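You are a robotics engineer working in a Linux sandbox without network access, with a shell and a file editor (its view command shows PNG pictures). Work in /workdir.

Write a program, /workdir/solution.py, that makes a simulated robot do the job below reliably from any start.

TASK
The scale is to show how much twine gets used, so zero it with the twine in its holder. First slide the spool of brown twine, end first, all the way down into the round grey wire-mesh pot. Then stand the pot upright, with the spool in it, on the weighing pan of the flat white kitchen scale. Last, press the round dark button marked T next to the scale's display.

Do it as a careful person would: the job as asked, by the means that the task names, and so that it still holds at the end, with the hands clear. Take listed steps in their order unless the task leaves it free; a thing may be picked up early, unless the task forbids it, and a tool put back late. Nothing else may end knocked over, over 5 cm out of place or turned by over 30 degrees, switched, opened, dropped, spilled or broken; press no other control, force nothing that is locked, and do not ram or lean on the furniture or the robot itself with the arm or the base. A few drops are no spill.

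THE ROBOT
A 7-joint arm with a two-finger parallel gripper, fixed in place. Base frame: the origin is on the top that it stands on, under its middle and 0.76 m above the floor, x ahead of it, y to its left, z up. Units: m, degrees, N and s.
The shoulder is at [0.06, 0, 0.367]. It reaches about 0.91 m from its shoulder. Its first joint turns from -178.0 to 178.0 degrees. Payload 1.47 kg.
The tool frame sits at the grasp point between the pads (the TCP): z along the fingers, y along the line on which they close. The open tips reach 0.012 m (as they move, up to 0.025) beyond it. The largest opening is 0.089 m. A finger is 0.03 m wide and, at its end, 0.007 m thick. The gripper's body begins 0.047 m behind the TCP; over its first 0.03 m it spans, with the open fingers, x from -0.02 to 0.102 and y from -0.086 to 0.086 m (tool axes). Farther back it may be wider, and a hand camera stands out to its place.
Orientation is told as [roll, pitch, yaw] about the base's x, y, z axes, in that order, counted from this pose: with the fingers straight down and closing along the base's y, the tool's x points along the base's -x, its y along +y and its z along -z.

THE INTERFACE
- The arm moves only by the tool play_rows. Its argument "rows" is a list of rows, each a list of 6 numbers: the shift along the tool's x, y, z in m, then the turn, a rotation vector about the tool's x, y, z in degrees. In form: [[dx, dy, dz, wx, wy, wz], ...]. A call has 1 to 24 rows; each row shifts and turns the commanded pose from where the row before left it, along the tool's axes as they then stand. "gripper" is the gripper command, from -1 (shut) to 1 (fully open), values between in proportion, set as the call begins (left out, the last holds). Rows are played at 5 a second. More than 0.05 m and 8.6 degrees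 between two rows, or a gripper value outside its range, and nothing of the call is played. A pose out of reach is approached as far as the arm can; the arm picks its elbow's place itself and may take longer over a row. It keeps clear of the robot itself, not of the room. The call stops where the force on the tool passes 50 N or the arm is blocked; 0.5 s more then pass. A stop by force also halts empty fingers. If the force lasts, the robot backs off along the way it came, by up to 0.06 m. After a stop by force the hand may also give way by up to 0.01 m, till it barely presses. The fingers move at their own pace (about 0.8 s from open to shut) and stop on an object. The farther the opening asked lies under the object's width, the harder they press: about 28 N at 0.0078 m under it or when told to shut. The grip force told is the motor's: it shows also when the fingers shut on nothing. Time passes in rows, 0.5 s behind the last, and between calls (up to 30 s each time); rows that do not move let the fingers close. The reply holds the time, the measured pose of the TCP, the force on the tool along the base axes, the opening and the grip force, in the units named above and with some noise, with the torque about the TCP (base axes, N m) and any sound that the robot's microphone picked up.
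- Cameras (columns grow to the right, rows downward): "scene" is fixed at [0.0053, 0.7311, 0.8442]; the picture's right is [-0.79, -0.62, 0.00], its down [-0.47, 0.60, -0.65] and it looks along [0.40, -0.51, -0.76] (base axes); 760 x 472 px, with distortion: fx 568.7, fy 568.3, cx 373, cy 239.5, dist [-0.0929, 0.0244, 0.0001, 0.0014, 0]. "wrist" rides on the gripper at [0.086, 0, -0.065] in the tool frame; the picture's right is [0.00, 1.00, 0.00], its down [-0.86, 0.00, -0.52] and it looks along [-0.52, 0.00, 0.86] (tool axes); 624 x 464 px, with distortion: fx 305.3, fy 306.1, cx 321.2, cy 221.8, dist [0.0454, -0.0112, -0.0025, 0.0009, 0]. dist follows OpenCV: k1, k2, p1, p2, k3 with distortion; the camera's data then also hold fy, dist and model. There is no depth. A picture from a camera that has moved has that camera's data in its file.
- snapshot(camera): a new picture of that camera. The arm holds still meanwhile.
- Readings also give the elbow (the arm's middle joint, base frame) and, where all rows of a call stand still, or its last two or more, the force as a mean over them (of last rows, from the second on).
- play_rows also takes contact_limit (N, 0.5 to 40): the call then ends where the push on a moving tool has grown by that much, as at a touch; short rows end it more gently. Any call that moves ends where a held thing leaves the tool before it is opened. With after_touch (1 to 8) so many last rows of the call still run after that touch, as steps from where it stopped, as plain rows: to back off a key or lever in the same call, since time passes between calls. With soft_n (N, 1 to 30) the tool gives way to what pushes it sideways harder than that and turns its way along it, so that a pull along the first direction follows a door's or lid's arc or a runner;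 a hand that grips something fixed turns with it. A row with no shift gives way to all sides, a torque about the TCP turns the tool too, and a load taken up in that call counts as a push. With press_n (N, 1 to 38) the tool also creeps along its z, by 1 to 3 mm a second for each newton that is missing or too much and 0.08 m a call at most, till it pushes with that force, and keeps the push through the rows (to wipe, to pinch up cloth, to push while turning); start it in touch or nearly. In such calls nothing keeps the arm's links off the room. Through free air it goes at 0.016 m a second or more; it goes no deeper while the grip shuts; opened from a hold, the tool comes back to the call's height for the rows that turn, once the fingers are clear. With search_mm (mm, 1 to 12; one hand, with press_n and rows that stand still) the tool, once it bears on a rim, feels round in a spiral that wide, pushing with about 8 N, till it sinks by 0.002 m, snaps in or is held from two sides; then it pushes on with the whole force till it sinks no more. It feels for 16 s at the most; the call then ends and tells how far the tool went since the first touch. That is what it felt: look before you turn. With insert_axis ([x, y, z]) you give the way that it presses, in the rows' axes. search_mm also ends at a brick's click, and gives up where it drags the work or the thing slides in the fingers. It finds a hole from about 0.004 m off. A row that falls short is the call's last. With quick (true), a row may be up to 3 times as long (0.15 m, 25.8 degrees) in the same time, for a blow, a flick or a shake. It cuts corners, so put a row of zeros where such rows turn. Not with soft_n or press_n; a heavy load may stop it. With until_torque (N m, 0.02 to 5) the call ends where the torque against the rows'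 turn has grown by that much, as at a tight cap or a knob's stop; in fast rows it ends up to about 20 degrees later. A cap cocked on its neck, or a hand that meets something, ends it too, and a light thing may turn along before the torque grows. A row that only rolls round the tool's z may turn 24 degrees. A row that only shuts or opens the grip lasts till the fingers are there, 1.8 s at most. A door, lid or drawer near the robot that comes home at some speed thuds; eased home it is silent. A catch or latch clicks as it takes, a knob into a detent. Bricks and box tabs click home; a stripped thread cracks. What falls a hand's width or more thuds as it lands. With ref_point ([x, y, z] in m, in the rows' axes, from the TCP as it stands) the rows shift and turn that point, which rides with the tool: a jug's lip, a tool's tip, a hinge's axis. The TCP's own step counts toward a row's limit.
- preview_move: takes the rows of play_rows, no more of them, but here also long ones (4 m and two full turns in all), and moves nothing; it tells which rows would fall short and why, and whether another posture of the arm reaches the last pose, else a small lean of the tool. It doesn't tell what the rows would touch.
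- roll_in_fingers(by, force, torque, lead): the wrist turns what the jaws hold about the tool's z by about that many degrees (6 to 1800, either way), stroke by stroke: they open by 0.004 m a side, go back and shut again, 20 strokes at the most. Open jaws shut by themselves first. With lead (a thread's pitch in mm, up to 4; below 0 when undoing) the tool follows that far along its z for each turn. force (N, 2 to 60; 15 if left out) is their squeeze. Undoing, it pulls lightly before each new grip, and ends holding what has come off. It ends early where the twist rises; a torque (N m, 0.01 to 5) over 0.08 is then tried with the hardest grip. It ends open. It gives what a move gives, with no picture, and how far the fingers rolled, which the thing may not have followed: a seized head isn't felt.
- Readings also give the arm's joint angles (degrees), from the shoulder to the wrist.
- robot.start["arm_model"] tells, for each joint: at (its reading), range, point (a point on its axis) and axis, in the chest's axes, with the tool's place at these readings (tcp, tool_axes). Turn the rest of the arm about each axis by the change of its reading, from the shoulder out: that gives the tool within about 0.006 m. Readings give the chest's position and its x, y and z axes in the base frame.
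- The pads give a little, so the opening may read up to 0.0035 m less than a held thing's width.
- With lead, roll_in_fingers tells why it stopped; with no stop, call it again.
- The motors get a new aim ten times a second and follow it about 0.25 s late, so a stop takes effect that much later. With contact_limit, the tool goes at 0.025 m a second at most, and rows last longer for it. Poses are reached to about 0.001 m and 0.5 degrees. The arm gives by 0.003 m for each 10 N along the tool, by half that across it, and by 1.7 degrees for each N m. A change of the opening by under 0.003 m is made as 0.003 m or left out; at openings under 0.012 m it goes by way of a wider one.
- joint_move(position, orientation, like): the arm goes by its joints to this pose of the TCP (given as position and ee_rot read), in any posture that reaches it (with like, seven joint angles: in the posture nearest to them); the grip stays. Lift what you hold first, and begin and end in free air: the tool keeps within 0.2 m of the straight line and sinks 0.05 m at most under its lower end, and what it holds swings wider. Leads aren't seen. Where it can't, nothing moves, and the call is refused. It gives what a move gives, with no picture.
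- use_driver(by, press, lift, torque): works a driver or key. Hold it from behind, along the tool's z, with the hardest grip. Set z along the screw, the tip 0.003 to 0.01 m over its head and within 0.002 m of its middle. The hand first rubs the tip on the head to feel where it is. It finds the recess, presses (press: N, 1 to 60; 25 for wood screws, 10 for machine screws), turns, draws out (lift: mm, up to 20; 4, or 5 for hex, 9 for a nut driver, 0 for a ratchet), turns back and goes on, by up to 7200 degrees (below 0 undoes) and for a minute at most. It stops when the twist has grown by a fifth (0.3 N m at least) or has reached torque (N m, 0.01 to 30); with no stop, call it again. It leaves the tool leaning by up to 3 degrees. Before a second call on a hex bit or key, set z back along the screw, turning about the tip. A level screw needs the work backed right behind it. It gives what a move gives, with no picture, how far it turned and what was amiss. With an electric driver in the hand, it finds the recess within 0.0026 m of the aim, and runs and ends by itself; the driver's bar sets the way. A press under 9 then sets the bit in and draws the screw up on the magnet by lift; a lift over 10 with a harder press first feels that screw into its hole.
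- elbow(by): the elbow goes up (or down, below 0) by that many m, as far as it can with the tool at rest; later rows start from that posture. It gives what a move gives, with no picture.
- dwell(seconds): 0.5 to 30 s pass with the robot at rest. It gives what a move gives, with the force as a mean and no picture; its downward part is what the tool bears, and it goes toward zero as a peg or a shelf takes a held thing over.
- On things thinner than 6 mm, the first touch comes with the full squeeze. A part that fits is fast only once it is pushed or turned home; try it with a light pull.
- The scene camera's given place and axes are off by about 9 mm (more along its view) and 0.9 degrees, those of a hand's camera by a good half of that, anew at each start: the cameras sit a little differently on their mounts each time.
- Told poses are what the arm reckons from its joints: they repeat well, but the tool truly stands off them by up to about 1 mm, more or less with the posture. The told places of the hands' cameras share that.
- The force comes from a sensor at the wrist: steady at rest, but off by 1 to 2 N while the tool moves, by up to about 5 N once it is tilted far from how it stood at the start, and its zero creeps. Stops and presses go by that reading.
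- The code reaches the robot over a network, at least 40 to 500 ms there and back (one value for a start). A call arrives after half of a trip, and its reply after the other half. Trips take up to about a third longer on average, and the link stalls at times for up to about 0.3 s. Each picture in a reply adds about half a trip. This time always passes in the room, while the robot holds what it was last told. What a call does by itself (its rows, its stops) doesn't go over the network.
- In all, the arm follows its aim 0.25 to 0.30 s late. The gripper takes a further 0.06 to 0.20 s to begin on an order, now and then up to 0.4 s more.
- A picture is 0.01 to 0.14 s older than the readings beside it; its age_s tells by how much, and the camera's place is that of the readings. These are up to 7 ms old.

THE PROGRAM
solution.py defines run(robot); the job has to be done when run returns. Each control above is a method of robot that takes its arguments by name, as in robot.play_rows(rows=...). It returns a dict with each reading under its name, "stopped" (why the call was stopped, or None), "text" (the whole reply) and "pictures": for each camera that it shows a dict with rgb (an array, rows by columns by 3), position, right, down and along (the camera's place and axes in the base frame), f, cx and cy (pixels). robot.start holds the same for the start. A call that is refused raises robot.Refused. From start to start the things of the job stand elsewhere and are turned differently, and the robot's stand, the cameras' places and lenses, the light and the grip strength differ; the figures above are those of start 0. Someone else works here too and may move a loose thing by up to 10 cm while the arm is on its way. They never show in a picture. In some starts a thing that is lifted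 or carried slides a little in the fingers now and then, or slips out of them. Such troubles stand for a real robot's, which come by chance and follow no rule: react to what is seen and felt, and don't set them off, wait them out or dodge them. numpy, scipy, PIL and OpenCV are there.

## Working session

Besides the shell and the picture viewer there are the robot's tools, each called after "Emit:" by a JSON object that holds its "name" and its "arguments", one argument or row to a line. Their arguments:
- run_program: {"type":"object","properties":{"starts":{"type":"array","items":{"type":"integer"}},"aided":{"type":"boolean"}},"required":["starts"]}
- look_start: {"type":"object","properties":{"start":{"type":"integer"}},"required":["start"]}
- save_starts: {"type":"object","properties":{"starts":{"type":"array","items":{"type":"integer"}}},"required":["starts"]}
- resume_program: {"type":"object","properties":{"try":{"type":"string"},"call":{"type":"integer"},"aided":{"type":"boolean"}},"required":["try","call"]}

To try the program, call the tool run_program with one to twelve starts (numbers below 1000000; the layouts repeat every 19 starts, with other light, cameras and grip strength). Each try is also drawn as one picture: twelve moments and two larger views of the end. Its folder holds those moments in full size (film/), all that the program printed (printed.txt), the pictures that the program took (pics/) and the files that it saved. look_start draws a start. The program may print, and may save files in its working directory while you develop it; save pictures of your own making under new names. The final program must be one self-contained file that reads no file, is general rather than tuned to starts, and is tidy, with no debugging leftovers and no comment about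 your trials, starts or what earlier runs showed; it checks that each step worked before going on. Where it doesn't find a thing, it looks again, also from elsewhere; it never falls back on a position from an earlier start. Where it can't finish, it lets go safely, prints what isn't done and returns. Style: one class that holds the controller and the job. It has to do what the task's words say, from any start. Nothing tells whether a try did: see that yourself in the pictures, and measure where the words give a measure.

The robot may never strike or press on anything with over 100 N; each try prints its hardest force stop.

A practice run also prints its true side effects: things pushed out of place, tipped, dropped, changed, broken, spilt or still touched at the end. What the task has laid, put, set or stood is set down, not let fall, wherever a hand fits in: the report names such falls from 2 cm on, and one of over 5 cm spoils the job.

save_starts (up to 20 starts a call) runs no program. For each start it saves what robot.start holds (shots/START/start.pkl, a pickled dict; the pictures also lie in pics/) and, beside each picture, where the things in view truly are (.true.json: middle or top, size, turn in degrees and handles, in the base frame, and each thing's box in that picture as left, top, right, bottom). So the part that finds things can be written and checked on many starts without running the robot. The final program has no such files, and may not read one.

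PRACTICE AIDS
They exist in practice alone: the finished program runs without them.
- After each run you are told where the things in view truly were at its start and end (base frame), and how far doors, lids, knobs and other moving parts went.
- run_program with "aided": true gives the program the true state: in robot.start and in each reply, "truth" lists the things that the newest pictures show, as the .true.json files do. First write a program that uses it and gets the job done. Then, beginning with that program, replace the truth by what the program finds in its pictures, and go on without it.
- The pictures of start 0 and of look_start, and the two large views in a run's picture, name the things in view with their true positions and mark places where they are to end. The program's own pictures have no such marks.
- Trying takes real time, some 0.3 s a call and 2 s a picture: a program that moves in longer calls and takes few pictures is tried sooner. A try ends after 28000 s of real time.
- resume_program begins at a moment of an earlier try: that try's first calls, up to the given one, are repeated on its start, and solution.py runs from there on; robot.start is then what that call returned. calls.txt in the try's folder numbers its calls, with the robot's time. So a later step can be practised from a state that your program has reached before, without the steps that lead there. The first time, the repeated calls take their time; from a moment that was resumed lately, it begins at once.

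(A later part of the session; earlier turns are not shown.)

```bash
cd /workdir; sed -n 1,420p work/job.py
```

```text
"""Put the spool of twine into the mesh pot, stand the pot on the kitchen scale, press T.

Lengths are in metres and angles in degrees.  A pose is (position, axes) of the tool, with the
tool's axes as columns.  The pot and the spool are each known by a centre and an axis; the scale
by [x, y, yaw], where x and y are those of its button.
"""
from itertools import product
from types import SimpleNamespace as Record

import cv2
import numpy as np
from scipy.ndimage import maximum_filter
from scipy.optimize import least_squares, minimize
from scipy.spatial.transform import Rotation

UP = np.array([0.0, 0.0, 1.0])

# The things.  Heights along the pot and the spool count from their centres.
RADIUS = {'pot': 0.040, 'spool': 0.0325}
HALF_HEIGHT = {'pot': 0.049, 'spool': 0.056}
POT_FLOOR = 0.004
POT_RING_RADIUS, POT_RING_HALF_WIDTH = 0.0392, 0.0011
POT_RING_HEIGHTS, POT_RING_HALF_HEIGHTS = (0.0465, -0.0430), (0.0032, 0.0032)
SPOOL_CORE_RADIUS, SPOOL_SHOULDER = 0.0145, 0.050
SPOOL_PROUD = POT_FLOOR + 2 * HALF_HEIGHT['spool'] - 2 * HALF_HEIGHT['pot']
PROFILE = {'pot': ((0.040, 0.049),),
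           'spool': ((0.0145, 0.056), (0.028, 0.0465), (0.0302, 0.0425), (0.0317, 0.030))}

# The scale's top, from its middle, with x to the right of someone reading the display.
SCALE_HALF, SCALE_TOP, SCALE_CORNER = np.array([0.085, 0.110]), 0.018, 0.020
PAN_AT, PAN_HALF = np.array([0.0, 0.018]), np.array([0.073, 0.070])
DISPLAY_AT, DISPLAY_HALF = np.array([0.0, -0.086]), np.array([0.030, 0.012])
BUTTON_AT, BUTTON_RADIUS, BUTTON_TOP = np.array([0.055, -0.086]), 0.009, 0.021

# The robot.
FINGERS_DOWN = np.diag([-1.0, 1.0, -1.0])
FULL_OPENING = 0.0888
FINGER_HALF_WIDTH = 0.015
TIP_BY_OPENING = ((0.0, 0.030, 0.065, 0.080, 0.089), (0.0245, 0.0243, 0.0205, 0.016, 0.0125))
PAD_POINT = np.array([0.0, 0.0, 0.008])
CAMERA_AT, CAMERA_ALONG = np.array([0.086, 0.0, -0.065]), np.array([-0.52, 0.0, 0.86])
WRIST_BEHIND, WRIST_ASIDE, WRIST_RANGE = 0.247, 0.076, (0.175, 0.641)
HAND_BALLS = np.array([(0.015, 0, -0.053, 0.006), (-0.015, 0, -0.053, 0.006),
                       (0, 0.033, -0.07, 0.024), (0, -0.033, -0.07, 0.024), (0, 0, -0.07, 0.024),
                       (0, 0, -0.12, 0.05), (0, 0, -0.17, 0.045), (0, 0, -0.23, 0.05),
                       (0.086, 0, -0.067, 0.023), (0.06, 0, -0.10, 0.014), (-0.045, 0, -0.11, 0.025)])
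PLATE_AT, PLATE_HALF = np.array([0.0, 0.05, 0.05]), np.array([0.13, 0.17, 0.05])
COLUMNS = ((0.06, 0.0, 0.065), (-0.10, 0.17, 0.035))

TRAVEL_HEIGHT, LOOKOUT_HEIGHT = 0.24, 0.35
CARRY_HEIGHT = 0.035
CLEARANCE = 0.024
SPOOL_GRIP_DEPTH = 0.027
POT_GRIP_HEIGHT = 0.029
LYING_GRIP_HEIGHTS = (0.028, 0.008, -0.012)
GOOD_MATCH = {'pot': 0.62, 'spool': 0.74, 'scale': 0.50}


class TwineJob:
    """Sees, plans and moves; raises RuntimeError inside where the job cannot go on."""

    def __init__(self, robot):
        self.robot = robot
        self.readings = robot.start
        self.commanded = self.pose()
        self.shoulder = (np.array(robot.start['chest position'])
                         + np.array(robot.start['arm_model']['point'][1]) @ robot.start['chest axes'])
        self.mount = np.zeros(6)
        self.known = {}
        self.footings = [np.zeros(3)]
        self.snags = []
        self.bumps = 0
        self.held = None
        self.to_do = ['put the spool into the pot', 'stand the pot on the pan', 'zero the scale']
        self.steps_done = 0

    # ------------------------------------------------------------------ the job

    def run(self):
        try:
            self.work()
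            print('Done: the spool is in the pot, the pot is on the pan, and the scale is zeroed.')
        except (RuntimeError, self.robot.Refused) as trouble:
            self.let_go_safely()
            print(f'Stopped, because {trouble}. Not done: {"; ".join(self.to_do[self.steps_done:])}.')

    def work(self):
        """Looks at how things stand and does the first step that is still open, until none is."""
        view = self.digest(self.robot.start['pictures']['scene'])
        for kind in ('pot', 'spool', 'scale'):
            for guess in self.sightings(kind, view)[:1]:
                self.known[kind] = guess
        self.unfold(self.pose()[0])
        self.calibrate()
        self.locate('scale')
        for _ in range(20):
            view = self.locate('pot')
            if self.lies(self.known['pot']):
                self.steps_done = 0
                self.stand_pot_up(view)
            elif not self.spool_is_seated(view) or self.steps_done < 1:
                self.steps_done = 0
                self.steps_done += self.fill_pot()
            elif not self.pot_is_on_pan() or self.steps_done < 2:
                self.steps_done = 1
                self.steps_done += self.move_pot_to_pan()
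            elif self.steps_done < 3:
                self.steps_done += self.zero_scale()
            else:
                return
        raise RuntimeError('it kept going wrong')

    def fill_pot(self):
        """Slides the spool into the pot.  A spool that lies is only stood up, to be gripped anew."""
        if 'spool' not in self.parts('pot'):
            self.locate('spool')
        if not self.pick('spool', None if self.lies(self.known['spool']) else self.seat()):
            return False
        if self.held.direct and self.carry(self.seat(), self.above_rim()) and self.slide_in():
            return True
        return self.set_aside()

    def slide_in(self):
        """Lines the held spool up with the pot, lowers it as far as the fingers can go, lets go."""
        for _ in range(5):
            view = self.look()
            self.measure_held_spool(view)
            aimed_at = self.known['pot']
            pot = self.find_pot_past_spool(view)
            if pot is None or pot.axis[2] < 0.98:
                return False
            self.known['pot'] = pot
            position, axes = self.pose()
            high = self.upright_pose(self.held, self.at(pot.centre, self.above_rim()), self.spin(position, axes))
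            settled = self.apart(pot, aimed_at) < 0.006 and np.linalg.norm(high[0] - position) < 0.012
            if not self.move(high, speed=0.06):
                return False
            if not settled:
                continue
            seated = self.upright_pose(self.held, self.seat(), self.spin(*high))
            touched = self.feel((seated[0] - 0.004 * UP, seated[1]), 3)
            if not self.held:
                return False
            if touched and self.pose()[0][2] - seated[0][2] < 0.02:
                self.release()
                return True
            if not self.move(high, speed=0.06):
                return False
        return False

    def move_pot_to_pan(self):
        if not self.pick('pot', self.stand_on_pan()):
            return False
        for _ in range(3):
            target = self.stand_on_pan()
            if not (self.held.direct and self.carry(target, target[2] + CLEARANCE)):
                break
            for scale in self.sightings('scale', self.look(), GOOD_MATCH['scale'] - 0.05)[:1]:
                self.known['scale'] = scale
            if np.linalg.norm(self.stand_on_pan() - target) < 0.012:
                return self.set_down(target) or self.set_aside()
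        return self.set_aside()

    def stand_pot_up(self, view):
        pot = self.known['pot']
        for spool in self.sightings('spool', view, GOOD_MATCH['spool'])[:1]:
            spool.in_pot = np.linalg.norm(spool.centre - pot.centre) < 0.05
            self.known['spool'] = spool
        if not self.mouth_is_ahead(pot):
            pot.axis = -pot.axis
        if self.pick('pot', None):
            self.set_aside()

    def zero_scale(self):
        for force in (6, 12, 22, 35):
            self.locate('scale')
            if not self.pot_is_on_pan():
                return False
            clicked = self.press_button(force)
            zero = self.display_shows_zero()
            if zero or (zero is None and clicked):
                return True
        raise RuntimeError('the display did not go to zero')

    def press_button(self, force):
        """Presses straight down with an edge of the shut fingertips; tells if the button gave."""
        button = self.on_scale(self.known['scale'].place, BUTTON_AT, BUTTON_TOP)
        edge = np.array([-FINGER_HALF_WIDTH, 0, self.tip(0)])
        options = []
        for lean, spin in product(range(20, 66, 5), range(-60, 61, 15)):
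            axes = self.attitude(button, lean, spin)
            touch = button - axes @ edge
            way = [(touch + 0.012 * UP - back * axes[:, 2] + back * UP, axes) for back in (0.12, 0.05, 0)]
            strain = max(self.strain(pose, 0, ['scale']) for pose in way + [(touch, axes)])
            options.append((strain, way + [(touch - 0.004 * UP, axes)], None))
        way, _ = self.first_in_reach(options)
        if way is None:
            raise RuntimeError('the button is out of reach')
        self.grip(0)
        clicked = False
        if self.travel(way[0]) and self.move(way[1], speed=0.08) and not self.feel(way[2], 4):
            stroke = (way[3][0] - force * 0.0005 * UP, way[3][1])
            rows = self.rows(self.path(self.commanded, stroke, 0.001))[:23]
            rows.append([*(0.012 * UP @ stroke[1]), 0, 0, 0])
            self.play(rows, contact_limit=force, after_touch=1)
            self.commanded = self.pose()
            clicked = 'click' in self.readings['text']
        self.move(way[1], speed=0.08)
        self.move(way[0])
        self.grip(FULL_OPENING)
        return clicked

    def let_go_safely(self):
        try:
            self.set_aside()
        except (RuntimeError, self.robot.Refused):
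            pass
        try:
            position, axes = self.pose()
            if self.held:
                self.feel((self.at(position, 0.03), axes), 3)
            self.release()
        except (RuntimeError, self.robot.Refused):
            print('The hand could not be drawn clear.')

    def seat(self):
        return self.known['pot'].centre + (HALF_HEIGHT['spool'] + POT_FLOOR - HALF_HEIGHT['pot']) * UP

    def above_rim(self):
        return self.known['pot'].centre[2] + HALF_HEIGHT['pot'] + HALF_HEIGHT['spool'] + CLEARANCE

    def stand_on_pan(self):
        return self.on_scale(self.known['scale'].place, PAN_AT, SCALE_TOP + HALF_HEIGHT['pot'])

    def pot_is_on_pan(self):
        pot = self.known['pot']
        offset = self.from_scale(pot.centre)[:2] - PAN_AT
        return pot.axis[2] > 0.99 and bool(np.all(np.abs(offset) < PAN_HALF - RADIUS['pot'] - 0.005))

    # ------------------------------------------------------------------ picking and placing

    def pick(self, kind, target):
        """Grips a thing so that it can be stood at target, or failing that somewhere handier."""
        thing = self.known[kind]
        way, held = self.plan_pick(kind, [] if target is None else [target])
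        direct = way is not None
        if not direct:
            way, held = self.plan_pick(kind, self.free_spots(kind))
        if way is None:
            return self.make_room(kind)
        ready, grasp = way[1:3]
        if not self.travel(way[0]) or self.feel(ready, 4):
            return self.give_up_way(grasp)
        now = self.look_again(kind)
        if now is None or self.apart(now, thing) > 0.008:
            return self.give_up_way(grasp)
        self.known[kind] = now
        shift = now.centre - thing.centre
        ready, grasp = (ready[0] + shift, ready[1]), (grasp[0] + shift, grasp[1])
        if not self.move(ready, speed=0.05):
            return self.give_up_way(grasp)
        if self.feel(grasp, 3):
            short = self.pose()[0] - grasp[0]
            if not self.lies(thing) or np.linalg.norm(short) > 0.006:
                return self.give_up_way(grasp)
            self.move((grasp[0] + short + 0.002 * UP, grasp[1]), speed=0.02)
            held.centre -= (short + 0.002 * UP) @ grasp[1] * [1, 0, 1]
        if not self.still_there(kind, self.look()):
            return self.give_up_way(grasp)
        width = 2 * RADIUS[kind]
        self.grip(width - 0.013)
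        if abs(self.readings['width'] - width) > 0.006 or self.readings['finger_force'] < 5:
            return self.give_up_way(grasp)
        held.kind, held.direct = kind, direct
        self.held = held
        for part in self.parts(kind):
            del self.known[part]
        self.move((grasp[0] + CARRY_HEIGHT * UP, grasp[1]), speed=0.06)
        return self.held is not None

    def make_room(self, kind):
        """Moves the pot away from a spool that it hems in, or the other way round.  Returns False."""
        other = 'pot' if kind == 'spool' else 'spool'
        hemmed = (other in self.known and self.parts('pot') == ['pot']
                  and np.linalg.norm(self.known[kind].centre - self.known[other].centre) < 0.13)
        if not hemmed or self.plan_pick(other, self.free_spots(other))[0] is None:
            raise RuntimeError(f'the {kind} cannot be gripped where it is')
        return self.pick(other, None) and self.set_aside()

    def give_up_way(self, grasp):
        """Notes a grip that could not be made, so that the next plan differs, and backs off."""
        self.snags.append((grasp[0], grasp[1] @ [0.05, 0, -WRIST_BEHIND]))
        return self.back_off()

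    def plan_pick(self, kind, targets):
        """The easiest way to the thing whose grip also serves at one of the targets."""
        thing = self.known[kind]
        options = []
        for held in self.holds(kind) if targets else ():
            ends = [self.plan_place(kind, held, target) for target in targets]
            best = min(range(len(ends)), key=lambda i: ends[i][0] + 0.5 * i)
            (end_strain, end), held.target = ends[best], targets[best]
            if end_strain == np.inf:
                continue
            for way_up in (1, -1) if self.lies(thing) and kind == 'spool' else (1,):
                frame = self.frame(way_up * thing.axis)
                for roll in range(0, 360, 10):
                    axes = frame @ self.turn('z', roll) @ self.turn('y', -held.lean) @ np.diag([1.0, -1.0, -1.0])
                    if axes[2, 2] > -0.55 or abs(axes[2, 1]) > 0.55:
                        continue
                    grasp = thing.centre - axes @ held.centre
                    ready = self.drawn_back((grasp, axes))[0]
                    way = [(p, axes) for p in (self.at(ready, TRAVEL_HEIGHT), ready, grasp, grasp + 0.06 * UP)]
                    strain = max(self.strain(pose, FULL_OPENING, self.parts(kind)) for pose in way[1:3])
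                    strain += sum(4 * self.ramp(np.linalg.norm(axes @ [0.05, 0, -WRIST_BEHIND] - wrist), 0.08, 0)
                                  for place, wrist in self.snags if np.linalg.norm(grasp - place) < 0.03)
                    options.append((strain + end_strain, way + end, held))
        return self.first_in_reach(options)

    def plan_place(self, kind, held, target):
        """Strain and poses, above and down, for the easiest way to stand a held thing at target."""
        into_pot = kind == 'spool' and np.allclose(target, self.seat())
        ignore = self.parts(kind) + ['pot'] * into_pot
        options = []
        for spin in range(-135, 136, 15):
            down = self.upright_pose(held, target, spin)
            above = down[0] + (0.12 if into_pot else CARRY_HEIGHT) * UP, down[1]
            strain = max(self.strain(pose, FULL_OPENING, ignore) for pose in (above, down, self.drawn_back(down)))
            options.append((strain, [above, down]))
        return min(options, key=lambda option: option[0])

    def holds(self, kind):
        """Ways to have a thing in the tool's frame, the fingers leaning to its axis by various angles.

        A standing spool is taken near its top, as the fingers do not fit between it and the pot's wall.
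        """
        thing = self.known[kind]
        for lean in range(-90, 91, 5) if self.lies(thing) else range(-30, 51, 5):
            sine, cosine = np.sin(np.radians(lean)), np.cos(np.radians(lean))
            axis = np.array([sine, 0, -cosine])
            if self.lies(thing):
                heights = LYING_GRIP_HEIGHTS if abs(lean) > 30 else ()
            elif kind == 'pot':
                heights = [POT_GRIP_HEIGHT]
            else:
                depth = SPOOL_GRIP_DEPTH
                if thing.in_pot:
                    depth = min(depth, thing.centre[2] - self.seat()[2] + SPOOL_PROUD - 0.002)
                overhang = (self.tip(2 * RADIUS[kind]) - PAD_POINT[2]) * cosine + FINGER_HALF_WIDTH * abs(sine)
                heights = [HALF_HEIGHT[kind] - depth + overhang]
            for height in heights:
                held = Record(centre=PAD_POINT - height * axis, axis=axis, lean=lean)
                if np.all(self.gaps_to(kind, held, HAND_BALLS[:, :3]) > HAND_BALLS[:, 3]):
                    yield held

    def upright_pose(self, held, centre, spin):
        axes = self.attitude(centre, np.degrees(np.arctan2(held.axis[0], -held.axis[2])), spin)
        return centre - axes @ held.centre, axes

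    def carry(self, target, height):
        """Brings the held thing upright to this height over target, no higher on the way than need be."""
        strain, poses = self.plan_place(self.held.kind, self.held, target)
        if strain == np.inf:
            return False
        end = self.upright_pose(self.held, self.at(target, height), self.spin(*poses[1]))
        way = [self.commanded] + self.path(self.commanded, end, 0.02, around=True)
        least = np.array([self.lowest_clear_height(pose) for pose in way])
        steps = np.abs(np.subtract.outer(range(len(way)), range(len(way))))
        heights = (least - 0.018 * np.maximum(steps - 1, 0)).max(axis=1)
        return self.move(end, speed=0.14, via=[(self.at(p, z), axes) for (p, axes), z in zip(way, heights)])

    def lowest_clear_height(self, pose):
        """The least height of the tool, over this place, at which hand and held thing touch nothing."""
        position, axes = pose
        kind, angles = self.held.kind, np.arange(12) * np.pi / 6
        ring = RADIUS[kind] * np.c_[np.cos(angles), np.sin(angles)] @ self.frame(self.held.axis)[:, :2].T
        skin = np.vstack([self.held.centre + ring + share * HALF_HEIGHT[kind] * self.held.axis for share in (-1, 0, 1)])
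        balls = np.vstack([np.c_[skin, np.full(len(skin), CLEARANCE - 0.001)],
                           self.hand_balls(2 * RADIUS[kind]) + [0, 0, 0, 0.006]])
        centres = self.at(position, 0) + balls[:, :3] @ axes.T
        for height in np.arange(max(balls[:, 3] - centres[:, 2]) + 0.005, 0.3, 0.004):
            if np.all(self.gaps(centres + height * UP) > balls[:, 3]):
                return height
        return 0.3

    def set_down(self, target):
        """Lowers the held thing until it is borne, then lets go."""
        position, axes = self.pose()
        down = self.upright_pose(self.held, target - 0.008 * UP, self.spin(position, axes))
        kind, held = self.held.kind, self.held
        if self.feel((self.at(position, down[0][2]), axes), 3) and self.held:
            position, axes = self.pose()
            self.release()
            self.known[kind] = self.thing(position + axes @ held.centre, UP)
            return True
        return False

    def set_aside(self):
        """Stands whatever is held on the table.  Returns False, as that completes no step."""
        if self.held:
            for spot in [self.held.target] * (not self.held.direct) + self.free_spots(self.held.kind):
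                if self.held and self.carry(spot, spot[2] + CLEARANCE):
                    self.set_down(spot)
        if self.held:
            raise RuntimeError(f'there is no room to set the {self.held.kind} down')
        return False

    def free_spots(self, kind):
        """Roomy places at an easy distance, between places where things have rested on the table."""
        here = self.known[kind].centre if kind in self.known else self.pose()[0]
        spots = np.array([self.at(a + share * (b - a), HALF_HEIGHT[kind]) for i, a in enumerate(self.footings)
                          for b in self.footings[:i] for share in np.linspace(0, 1, 17)])
        room = self.gaps(spots * [1, 1, 0.3], self.parts(kind)) - RADIUS[kind]
        cost = (np.abs(self.distance_out(spots.T) - 0.45) + 1.5 * np.linalg.norm(spots - here, axis=1)
                + 8 * np.maximum(0.055 - room, 0))
        chosen = []
        for i in np.argsort(cost):
            if room[i] > 0.01 and all(np.linalg.norm(spots[i] - other) > 0.05 for other in chosen):
                chosen.append(spots[i])
        return chosen[:4]
```

```bash
cd /workdir; sed -n 420,830p work/job.py
```

```text
        return chosen[:4]

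    def release(self):
        self.held = None
        self.back_off()

    def back_off(self):
        """Opens and draws the fingers off whatever is between them."""
        self.grip(FULL_OPENING)
        if self.pose()[0][2] < TRAVEL_HEIGHT - 0.02:
            self.move(self.drawn_back(self.pose()), speed=0.06)
        return False

    @staticmethod
    def drawn_back(pose):
        position, axes = pose
        return position - 0.045 * axes[:, 2] + 0.025 * UP, axes

    def parts(self, kind):
        """What goes along when a thing is moved."""
        filled = kind == 'pot' and 'spool' in self.known and self.known['spool'].in_pot
        return ['pot', 'spool'] if filled else [kind]

    # ------------------------------------------------------------------ reach and room

    def strain(self, pose, opening, ignore=()):
        """How awkward a pose is; infinite where it is out of reach or the hand has no room."""
        position, axes = pose
        outward = self.turn('z', self.bearing(position))[:, 0] + 0.5 * UP
        aside = self.unit(outward - (outward @ axes[:, 2]) * axes[:, 2])
        stretch = np.linalg.norm(position - WRIST_BEHIND * axes[:, 2] - WRIST_ASIDE * aside - self.shoulder)
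        spin = self.spin(position, axes)
        if not WRIST_RANGE[0] < stretch < WRIST_RANGE[1] or abs(spin) > 150:
            return np.inf
        balls = self.hand_balls(opening)
        centres = position + balls[:, :3] @ axes.T
        room = (np.minimum(self.gaps(centres, ignore), centres[:, 2] + 0.003) - balls[:, 3]).min()
        if room < 0.004:
            return np.inf
        tilt = np.degrees(np.arccos(np.clip(-axes[2, 2], -1, 1)))
        return ((spin / 70) ** 2 + (tilt / 35) ** 2 + 4 * self.ramp(room, 0.025, 0.004) ** 2
                + 2 * self.ramp(stretch, WRIST_RANGE[1] - 0.025, WRIST_RANGE[1]) ** 2
                + 2 * self.ramp(stretch, WRIST_RANGE[0] + 0.03, WRIST_RANGE[0]) ** 2)

    def hand_balls(self, opening):
        """The hand as balls, [x, y, z, radius] in the tool's frame."""
        tip, half = self.tip(opening), opening / 2
        finger = [(x, half + 0.0035, tip - 0.004, 0.005) for x in (-0.011, 0.011)]
        finger += [(x, half + 0.007, tip - 0.03, 0.009) for x in (-0.008, 0.008)]
        finger += [(0, 0.033 + 0.8 * half, tip - 0.062, 0.017)]
        return np.vstack([finger, np.array(finger) * [1, -1, 1, 1], HAND_BALLS])

    def gaps(self, points, ignore=()):
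        """Distance of each point to the nearest of the robot's stand and the known things."""
        gaps = [self.outside(np.abs(points - PLATE_AT) - PLATE_HALF)]
        gaps += [np.hypot(points[:, 0] - x, points[:, 1] - y) - radius for x, y, radius in COLUMNS]
        gaps += [self.gaps_to(kind, thing, points) for kind, thing in self.known.items() if kind not in ignore]
        return np.min(gaps, axis=0)

    def gaps_to(self, kind, thing, points):
        if kind == 'scale':
            return self.outside(np.abs(self.from_scale(points)) - [*SCALE_HALF, SCALE_TOP])
        along = (points - thing.centre) @ thing.axis
        across = np.linalg.norm(points - thing.centre - along[:, None] * thing.axis, axis=1)
        return self.outside(np.c_[across - RADIUS[kind], np.abs(along) - HALF_HEIGHT[kind]])

    def first_in_reach(self, options):
        """Of (strain, waypoints, extra) options, one with little strain that the arm can follow."""
        options = sorted((option for option in options if option[0] < np.inf), key=lambda option: option[0])
        for rank in np.unique(np.geomspace(1, len(options), 70).round().astype(int)) if options else ():
            _, way, extra = options[rank - 1]
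            poses = [self.commanded]
            for pose in way:
                poses += self.path(poses[-1], pose, 0.2, around=True, turn=45)
            rows = self.rows(poses[1:])
            if len(rows) <= 24 and 'would fall short' not in self.robot.preview_move(rows=rows)['text']:
                return way, extra
        return None, None

    # ------------------------------------------------------------------ moving

    def pose(self):
        axes = Rotation.from_euler('xyz', self.readings['ee_rot'], degrees=True).as_matrix() @ FINGERS_DOWN
        return np.array(self.readings['position'], float), axes

    def attitude(self, point, lean, spin=0):
        """Tool axes with the camera facing away from the shoulder, turned by spin, fingers leaning out."""
        return self.turn('z', self.bearing(point) + spin) @ self.turn('y', -lean) @ np.diag([1.0, -1.0, -1.0])

    def bearing(self, point):
        return np.degrees(np.arctan2(point[1] - self.shoulder[1], point[0] - self.shoulder[0]))

    def distance_out(self, point):
        return np.hypot(point[0] - self.shoulder[0], point[1] - self.shoulder[1])

    def spin(self, position, axes):
        return (np.degrees(np.arctan2(axes[0, 1], -axes[1, 1])) - self.bearing(position) + 180) % 360 - 180

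    def path(self, start, end, step, around=False, turn=6.0):
        """Poses from start to end: straight, or around the robot's own column."""
        swing = self.bearing(end[0]) - self.bearing(start[0])
        heading = swing + self.spin(*end) - self.spin(*start)
        rest = Rotation.from_matrix(start[1].T @ self.turn('z', -heading) @ end[1]).as_rotvec()
        swing *= around
        first, last = start[0] - self.shoulder, self.turn('z', -swing) @ (end[0] - self.shoulder)
        length = np.hypot(np.linalg.norm(last - first),
                          np.radians(swing) * max(self.distance_out(start[0]), self.distance_out(end[0])))
        count = int(max(1, np.ceil(length / step), np.ceil((abs(heading) + np.degrees(np.linalg.norm(rest))) / turn)))
        return [(self.shoulder + self.turn('z', share * swing) @ (first + share * (last - first)),
                 self.turn('z', share * heading) @ start[1] @ Rotation.from_rotvec(share * rest).as_matrix())
                for share in np.arange(1, count + 1) / count]

    def rows(self, poses):
        rows = []
        for (here, axes), (there, next_axes) in zip([self.commanded] + poses, poses):
            turn = Rotation.from_matrix(axes.T @ next_axes).as_rotvec(degrees=True)
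            rows.append([*((there - here) @ axes), *turn])
        return rows

    def play(self, rows, **options):
        """Plays rows; tells whether they all ran.  A thing that has slipped out is given up."""
        rows = [[float(value) for value in row] for row in rows]
        for first in range(0, len(rows), 24):
            self.readings = self.robot.play_rows(rows=rows[first:first + 24], **options)
            lost = self.held and ('left the tool' in self.readings['text']
                                  or self.readings['width'] < 2 * RADIUS[self.held.kind] - 0.009)
            if lost or self.readings['stopped']:
                self.commanded = self.pose()
                if lost:
                    self.note_slip()
                elif not options:
                    self.note_bump()
                return False
        return True

    def note_bump(self):
        self.bumps += 1
        if self.bumps >= 3:
            raise RuntimeError('the arm keeps running into something')

    def note_slip(self):
        position, axes = self.pose()
        kind = self.held.kind
        self.known[kind] = self.thing(self.at(position + axes @ self.held.centre, HALF_HEIGHT[kind]), UP)
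        self.release()
        self.robot.dwell(seconds=1.5)

    def move(self, pose, speed=0.2, around=False, via=()):
        """Goes to a pose through free air; tells whether the tool got there with what it held."""
        for waypoints in ([*via, pose], [pose]):
            poses = [self.commanded]
            for waypoint in waypoints:
                poses += self.path(poses[-1], waypoint, speed / 5, around)
            if not self.play(self.rows(poses[1:])):
                return False
            position, axes = self.pose()
            miss = np.linalg.norm(position - pose[0]), Rotation.from_matrix(axes.T @ pose[1]).magnitude()
            if miss[0] < 0.0016 and miss[1] < np.radians(0.9):
                self.commanded = pose
                return True
            self.commanded = position, axes
            if via and miss[0] > 0.02:
                break
        return miss[0] < 0.004 and miss[1] < np.radians(2)

    def feel(self, pose, force):
        """Creeps straight to a pose; tells whether something stopped the tool on the way."""
        if not self.play(self.rows(self.path(self.commanded, pose, 0.005, turn=1.0)), contact_limit=force):
            return True
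        arrived = np.linalg.norm(self.pose()[0] - pose[0]) < 0.004
        self.commanded = pose if arrived else self.pose()
        return not arrived

    def travel(self, pose):
        """Goes to a pose by way of a height that clears the things on the table."""
        position, axes = self.commanded
        high = self.at(pose[0], max(pose[0][2], TRAVEL_HEIGHT)), pose[1]
        if position[2] < high[0][2] - 0.015:
            self.move((self.at(position, high[0][2]), axes))
        if abs(self.bearing(pose[0]) - self.readings['joint angles'][0]) > 65:
            self.unfold(pose[0])
        arrived = self.move(high, around=True)
        if not arrived and not self.readings['stopped']:
            self.unfold(pose[0])
            arrived = self.move(high, around=True)
        return arrived and (pose[0][2] >= TRAVEL_HEIGHT or self.move(pose))

    def unfold(self, point):
        """Rises and takes the plain posture, elbow up and camera outward, facing a point."""
        position, axes = self.pose()
        self.move((self.at(position, 0.33), axes))
        start, end = np.clip([self.bearing(position), self.bearing(point)], -135, 135)
        for bearing in np.linspace(end, start, int(np.ceil(abs(end - start) / 70 + 0.7)))[::-1]:
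            home = self.at(self.shoulder + 0.40 * self.turn('z', bearing)[:, 0], 0.33)
            orientation = Rotation.from_matrix(self.attitude(home, 0) @ FINGERS_DOWN).as_euler('xyz', degrees=True)
            try:
                self.readings = self.robot.joint_move(position=home.tolist(), orientation=orientation.tolist(),
                                                      like=[float(bearing), 0, 0, 120, 0, 60, 0])
            except self.robot.Refused:
                continue
            self.commanded = self.pose()

    def grip(self, opening):
        if opening < FULL_OPENING or self.readings['width'] < FULL_OPENING - 0.001:
            self.play([[0] * 6] * 3, gripper=2 * opening / FULL_OPENING - 1)

    def hover(self, point, spin=0, aside=0.0, height=TRAVEL_HEIGHT):
        """Goes where the hand's camera has a good view of a point on the table."""
        options = []
        for lean in range(-30, 56, 5):
            axes = self.attitude(point, lean, spin)
            pose = self.at(point - (height - 0.06) * axes[:, 2] + aside * axes[:, 1], height), axes
            options.append((self.strain(pose, FULL_OPENING), pose))
        strain, pose = min(options, key=lambda option: option[0])
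        return strain < np.inf and self.travel(pose)

    # ------------------------------------------------------------------ looking

    def look(self, camera='wrist'):
        shot = self.robot.snapshot(camera=camera)['pictures'][camera]
        return self.digest(shot, self.mount, blur=2.0) if camera == 'wrist' else self.digest(shot)

    def locate(self, kind):
        """Finds a thing and measures it from above; returns the view in which it was measured."""
        for guess, height in self.guesses(kind):
            for _ in range(3):
                self.hover(guess.centre, height=height)
                view = self.look()
                found = self.sightings(kind, view, GOOD_MATCH[kind])
                if not found:
                    break
                thing = min(found, key=lambda one: 0.5 * np.linalg.norm(one.centre - guess.centre) - one.match)
                if height == TRAVEL_HEIGHT and np.linalg.norm((thing.centre - guess.centre)[:2]) < 0.05:
                    self.known[kind] = thing
                    if all(np.linalg.norm(thing.centre - place) > 0.03 for place in self.footings):
                        self.footings.append(thing.centre)
                    return view
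                guess, height = thing, TRAVEL_HEIGHT
        raise RuntimeError(f'the {kind} is nowhere to be seen')

    def guesses(self, kind):
        """Where to look, and from how high: where it last was, then what the cameras suggest."""
        last = self.known.get(kind)
        if last:
            yield last, TRAVEL_HEIGHT
            yield last, LOOKOUT_HEIGHT
        for guess in self.sightings(kind, self.look('scene'), GOOD_MATCH[kind] - 0.1)[:3]:
            yield guess, LOOKOUT_HEIGHT
        bearing = self.bearing(last.centre if last else self.pose()[0])
        for angle in sorted(range(-120, 121, 40), key=lambda angle: abs(angle - bearing)):
            point = self.at(self.shoulder + 0.40 * self.turn('z', angle)[:, 0], LOOKOUT_HEIGHT)
            if self.travel((point, self.attitude(point, 38))):
                for camera in ('wrist', 'scene'):
                    for guess in self.sightings(kind, self.look(camera), GOOD_MATCH[kind] - 0.05)[:1]:
                        yield guess, LOOKOUT_HEIGHT

    def look_again(self, kind):
        """The thing as seen from here, or None if it is not about where it was."""
        thing = self.known[kind]
        view = self.look()
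        if self.lies(thing):
            return thing if self.still_there(kind, view) else None
        if kind == 'pot':
            now = self.fit_pot(view, thing.centre, thing.axis)
        elif thing.in_pot:
            now = self.fit_spool_in_pot(view)
        else:
            now = self.fit_spool(view, thing.centre, thing.axis)
        now.axis = now.axis * np.sign(now.axis @ thing.axis)
        return now if now.match > GOOD_MATCH[kind] - 0.15 else None

    def still_there(self, kind, view):
        thing = self.known[kind]
        if kind == 'pot':
            return self.lies(thing) or self.pot_match(view, thing.centre, thing.axis) > 0.25
        return self.fill(view, kind, thing.centre, thing.axis, band_weight=0) > 0.68

    def calibrate(self):
        """Works out how the hand's camera really sits, from views of the pot from three sides."""
        for _ in range(4):
            self.mount = np.zeros(6)
            views = [self.locate('pot')]
            pot = self.known['pot']
            for spin, aside in ((-75, 0.05), (75, -0.05)):
                if self.hover(pot.centre, spin, aside) or self.hover(pot.centre, spin / 2):
                    views.append(self.look())
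            found = [(view, self.sightings('pot', view, GOOD_MATCH['pot'] - 0.1)) for view in views]
            seen = [(view, (pots[0].ranged - view.origin) @ view.axes) for view, pots in found if pots]

            def misfit(x):
                errors = [x[:3] / [0.005, 0.005, 0.010], x[3:6] / np.radians(0.4)]
                for view, point in seen:
                    expected = (np.array([*x[6:], pot.centre[2]]) - view.origin) @ view.axes
                    error = Rotation.from_rotvec(x[3:6]).apply(point) + x[:3] - expected
                    ray = self.unit(point)
                    errors += [(error - (error @ ray) * ray) / 0.0007, [error @ ray / 0.002]]
                return np.concatenate(errors)

            fit = least_squares(misfit, [0] * 6 + [*pot.centre[:2]])
            if len(seen) == 3 and np.abs(fit.fun).max() < 4:
                self.mount = fit.x[:6]
                pot.centre[:2] = fit.x[6:]
                return
        raise RuntimeError('the views of the pot do not agree')

    def sightings(self, kind, view, least=0.4):
        """The things of a kind that a picture seems to show, the likeliest first."""
        found = {'pot': self.find_pots, 'spool': self.find_spools, 'scale': self.find_scales}[kind](view)
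        return sorted((one for one in found if one.match > least), key=lambda one: -one.match)

    # ------------------------------------------------------------------ outlines

    def outline(self, view, kind, centre, axis):
        angles = np.arange(32) * np.pi / 16
        ring = np.c_[np.cos(angles), np.sin(angles)] @ self.frame(axis)[:, :2].T
        points = [centre + radius * ring + end * height * axis for radius, height in PROFILE[kind] for end in (1, -1)]
        return cv2.convexHull(self.project(view, np.concatenate(points)))[:, 0]

    @staticmethod
    def silhouette(view, outline, margin=0):
        """A soft mask of a convex outline, and the part of the picture that the mask covers."""
        size = np.array(view.shade.shape[::-1])
        low = np.clip(np.floor(outline.min(axis=0)) - margin - 1, 0, size - 1).astype(int)
        high = np.clip(np.ceil(outline.max(axis=0)) + margin + 2, low + 1, size).astype(int)
        mask = np.zeros((high - low)[::-1], np.uint8)
        cv2.fillConvexPoly(mask, np.int32((outline - low) * 16), 255, cv2.LINE_AA, 4)
        return mask / np.float32(255), np.s_[low[1]:high[1], low[0]:high[0]]

    def cover(self, view, kind, centre, axis):
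        """Pixels inside a thing's outline that look like it, less the others; dark ones count as neither."""
        mask, part = self.silhouette(view, self.outline(view, kind, centre, axis))
        return float((mask * (2 * view.like[kind][part] - 1) * view.lit[part]).sum())

    def fill(self, view, kind, centre, axis, band_weight=1):
        """The share inside a thing's outline that looks like it, less that share in a band around it."""
        outline = self.outline(view, kind, centre, axis)
        area = cv2.contourArea(outline)
        margin = int(min(0.15 * np.sqrt(area), 15)) + 1
        mask, part = self.silhouette(view, outline, margin)
        band = cv2.dilate(mask, cv2.getStructuringElement(cv2.MORPH_ELLIPSE, (2 * margin + 1,) * 2)) - mask
        like = view.like[kind][part] * view.lit[part]
        inside = (mask * like).sum() / max((mask * view.lit[part]).sum(), 0.4 * area, 1)
        return float(inside - band_weight * (band * like).sum() / max(band.sum(), 1))

    # ------------------------------------------------------------------ seeing the pot

    def pot_rings(self, axis, count):
        """Points on the rim and on the foot ring, from the centre, with tangents and outward normals."""
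        angles = np.arange(2 * count) * 2 * np.pi / count
        outward = np.c_[np.cos(angles), np.sin(angles)] @ self.frame(axis)[:, :2].T
        points = POT_RING_RADIUS * outward + np.outer(np.repeat(POT_RING_HEIGHTS, count), axis)
        return np.float32(points), np.float32(np.cross(axis, outward)), outward

    def pot_match(self, view, centres, axis, count=60):
        """How much of the pot's two rings shows as edges, leaving out what twine hides."""
        points, tangents, _ = self.pot_rings(axis, count)
        support, free = self.edge_support(view, view.wide_edges, np.float32(centres)[..., None, :] + points, tangents)
        return (support * free).sum(axis=-1) / np.maximum(free.sum(axis=-1), 1.3 * count)

    def find_pots(self, view):
        """Standing pots by their rings; failing that, the known pot under a spool on its rim, or toppled."""
        grid, shown = self.table_grid(view, HALF_HEIGHT['pot'], 0.003)
        if not shown.any():
            return []
        parts = np.array_split(grid[shown], shown.sum() // 4000 + 1)
        score = np.zeros(shown.shape)
        score[shown] = np.concatenate([self.pot_match(view, part, UP, 20) for part in parts])
        found = [self.fit_pot(view, grid[i].astype(float), UP) for i in self.peaks(score, 4, 9)]
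        last = self.known.get('pot')
        if last is None or any(pot.match > GOOD_MATCH['pot'] for pot in found):
            return found
        spool = self.fit_spool_in_pot(view)
        if spool.match > GOOD_MATCH['spool'] and spool.centre[2] > self.seat()[2] + 0.05 and not self.lies(last):
            last.match = spool.match
            return [last]
        return found + self.find_lying_pots(view, last)

    def find_lying_pots(self, view, last):
        """Patches of mesh under the camera and near where the pot last was, other than the bare spool."""
        grid, patches = self.patches(view, view.like['pot'], RADIUS['pot'])
        patches *= self.unit(grid - view.origin)[..., 2] < -0.75
        patches *= np.linalg.norm(grid - last.centre, axis=2) < 0.25
        if 'spool' in self.known and not self.known['spool'].in_pot:
            patches *= np.linalg.norm(grid - self.known['spool'].centre, axis=2) > 0.05
        return [self.fit_lying_pot(view, grid[i].astype(float)) for i in self.peaks(patches - 0.35, 3, 11)]

    def fit_lying_pot(self, view, centre):
        """Tries the rings all about a patch of mesh, and fits the pose whose outline the patch fills best."""
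        centres = centre + 0.003 * np.mgrid[-7:8, -7:8, 0:1].reshape(3, -1).T
        poses = []
        for axis in (self.turn('z', yaw)[:, 0] for yaw in range(0, 180, 6)):
            matches = self.pot_match(view, centres, axis)
            best = centres[np.argmax(matches)]
            poses.append((matches.max() + self.fill(view, 'pot', best, axis), best, axis))
        pot = self.fit_pot(view, *max(poses, key=lambda pose: pose[0])[1:])
        pot.match = 0.5 * pot.match + 0.68 * self.fill(view, 'pot', pot.centre, pot.axis, band_weight=0.5)
        return pot

    def fit_pot(self, view, centre, axis):
        """Fits the rings roughly in any pose, then finely, and rests the pot on what is under it."""
        frame = self.frame(axis)
        shifts = np.c_[np.eye(3)[:, :2], self.unit(centre - view.origin)]

        def placed(x):
            return centre + shifts @ x[:3], self.unit(frame @ [x[3], x[4], 1])

        def score(x):
            return self.pot_match(view, *placed(x)) - (x[2] / 0.12) ** 2 - (x[3] ** 2 + x[4] ** 2)

        x, match = self.climb(score, [0.002, 0.002, 0.005, 0.03, 0.03])
        if axis[2] == 1:
```

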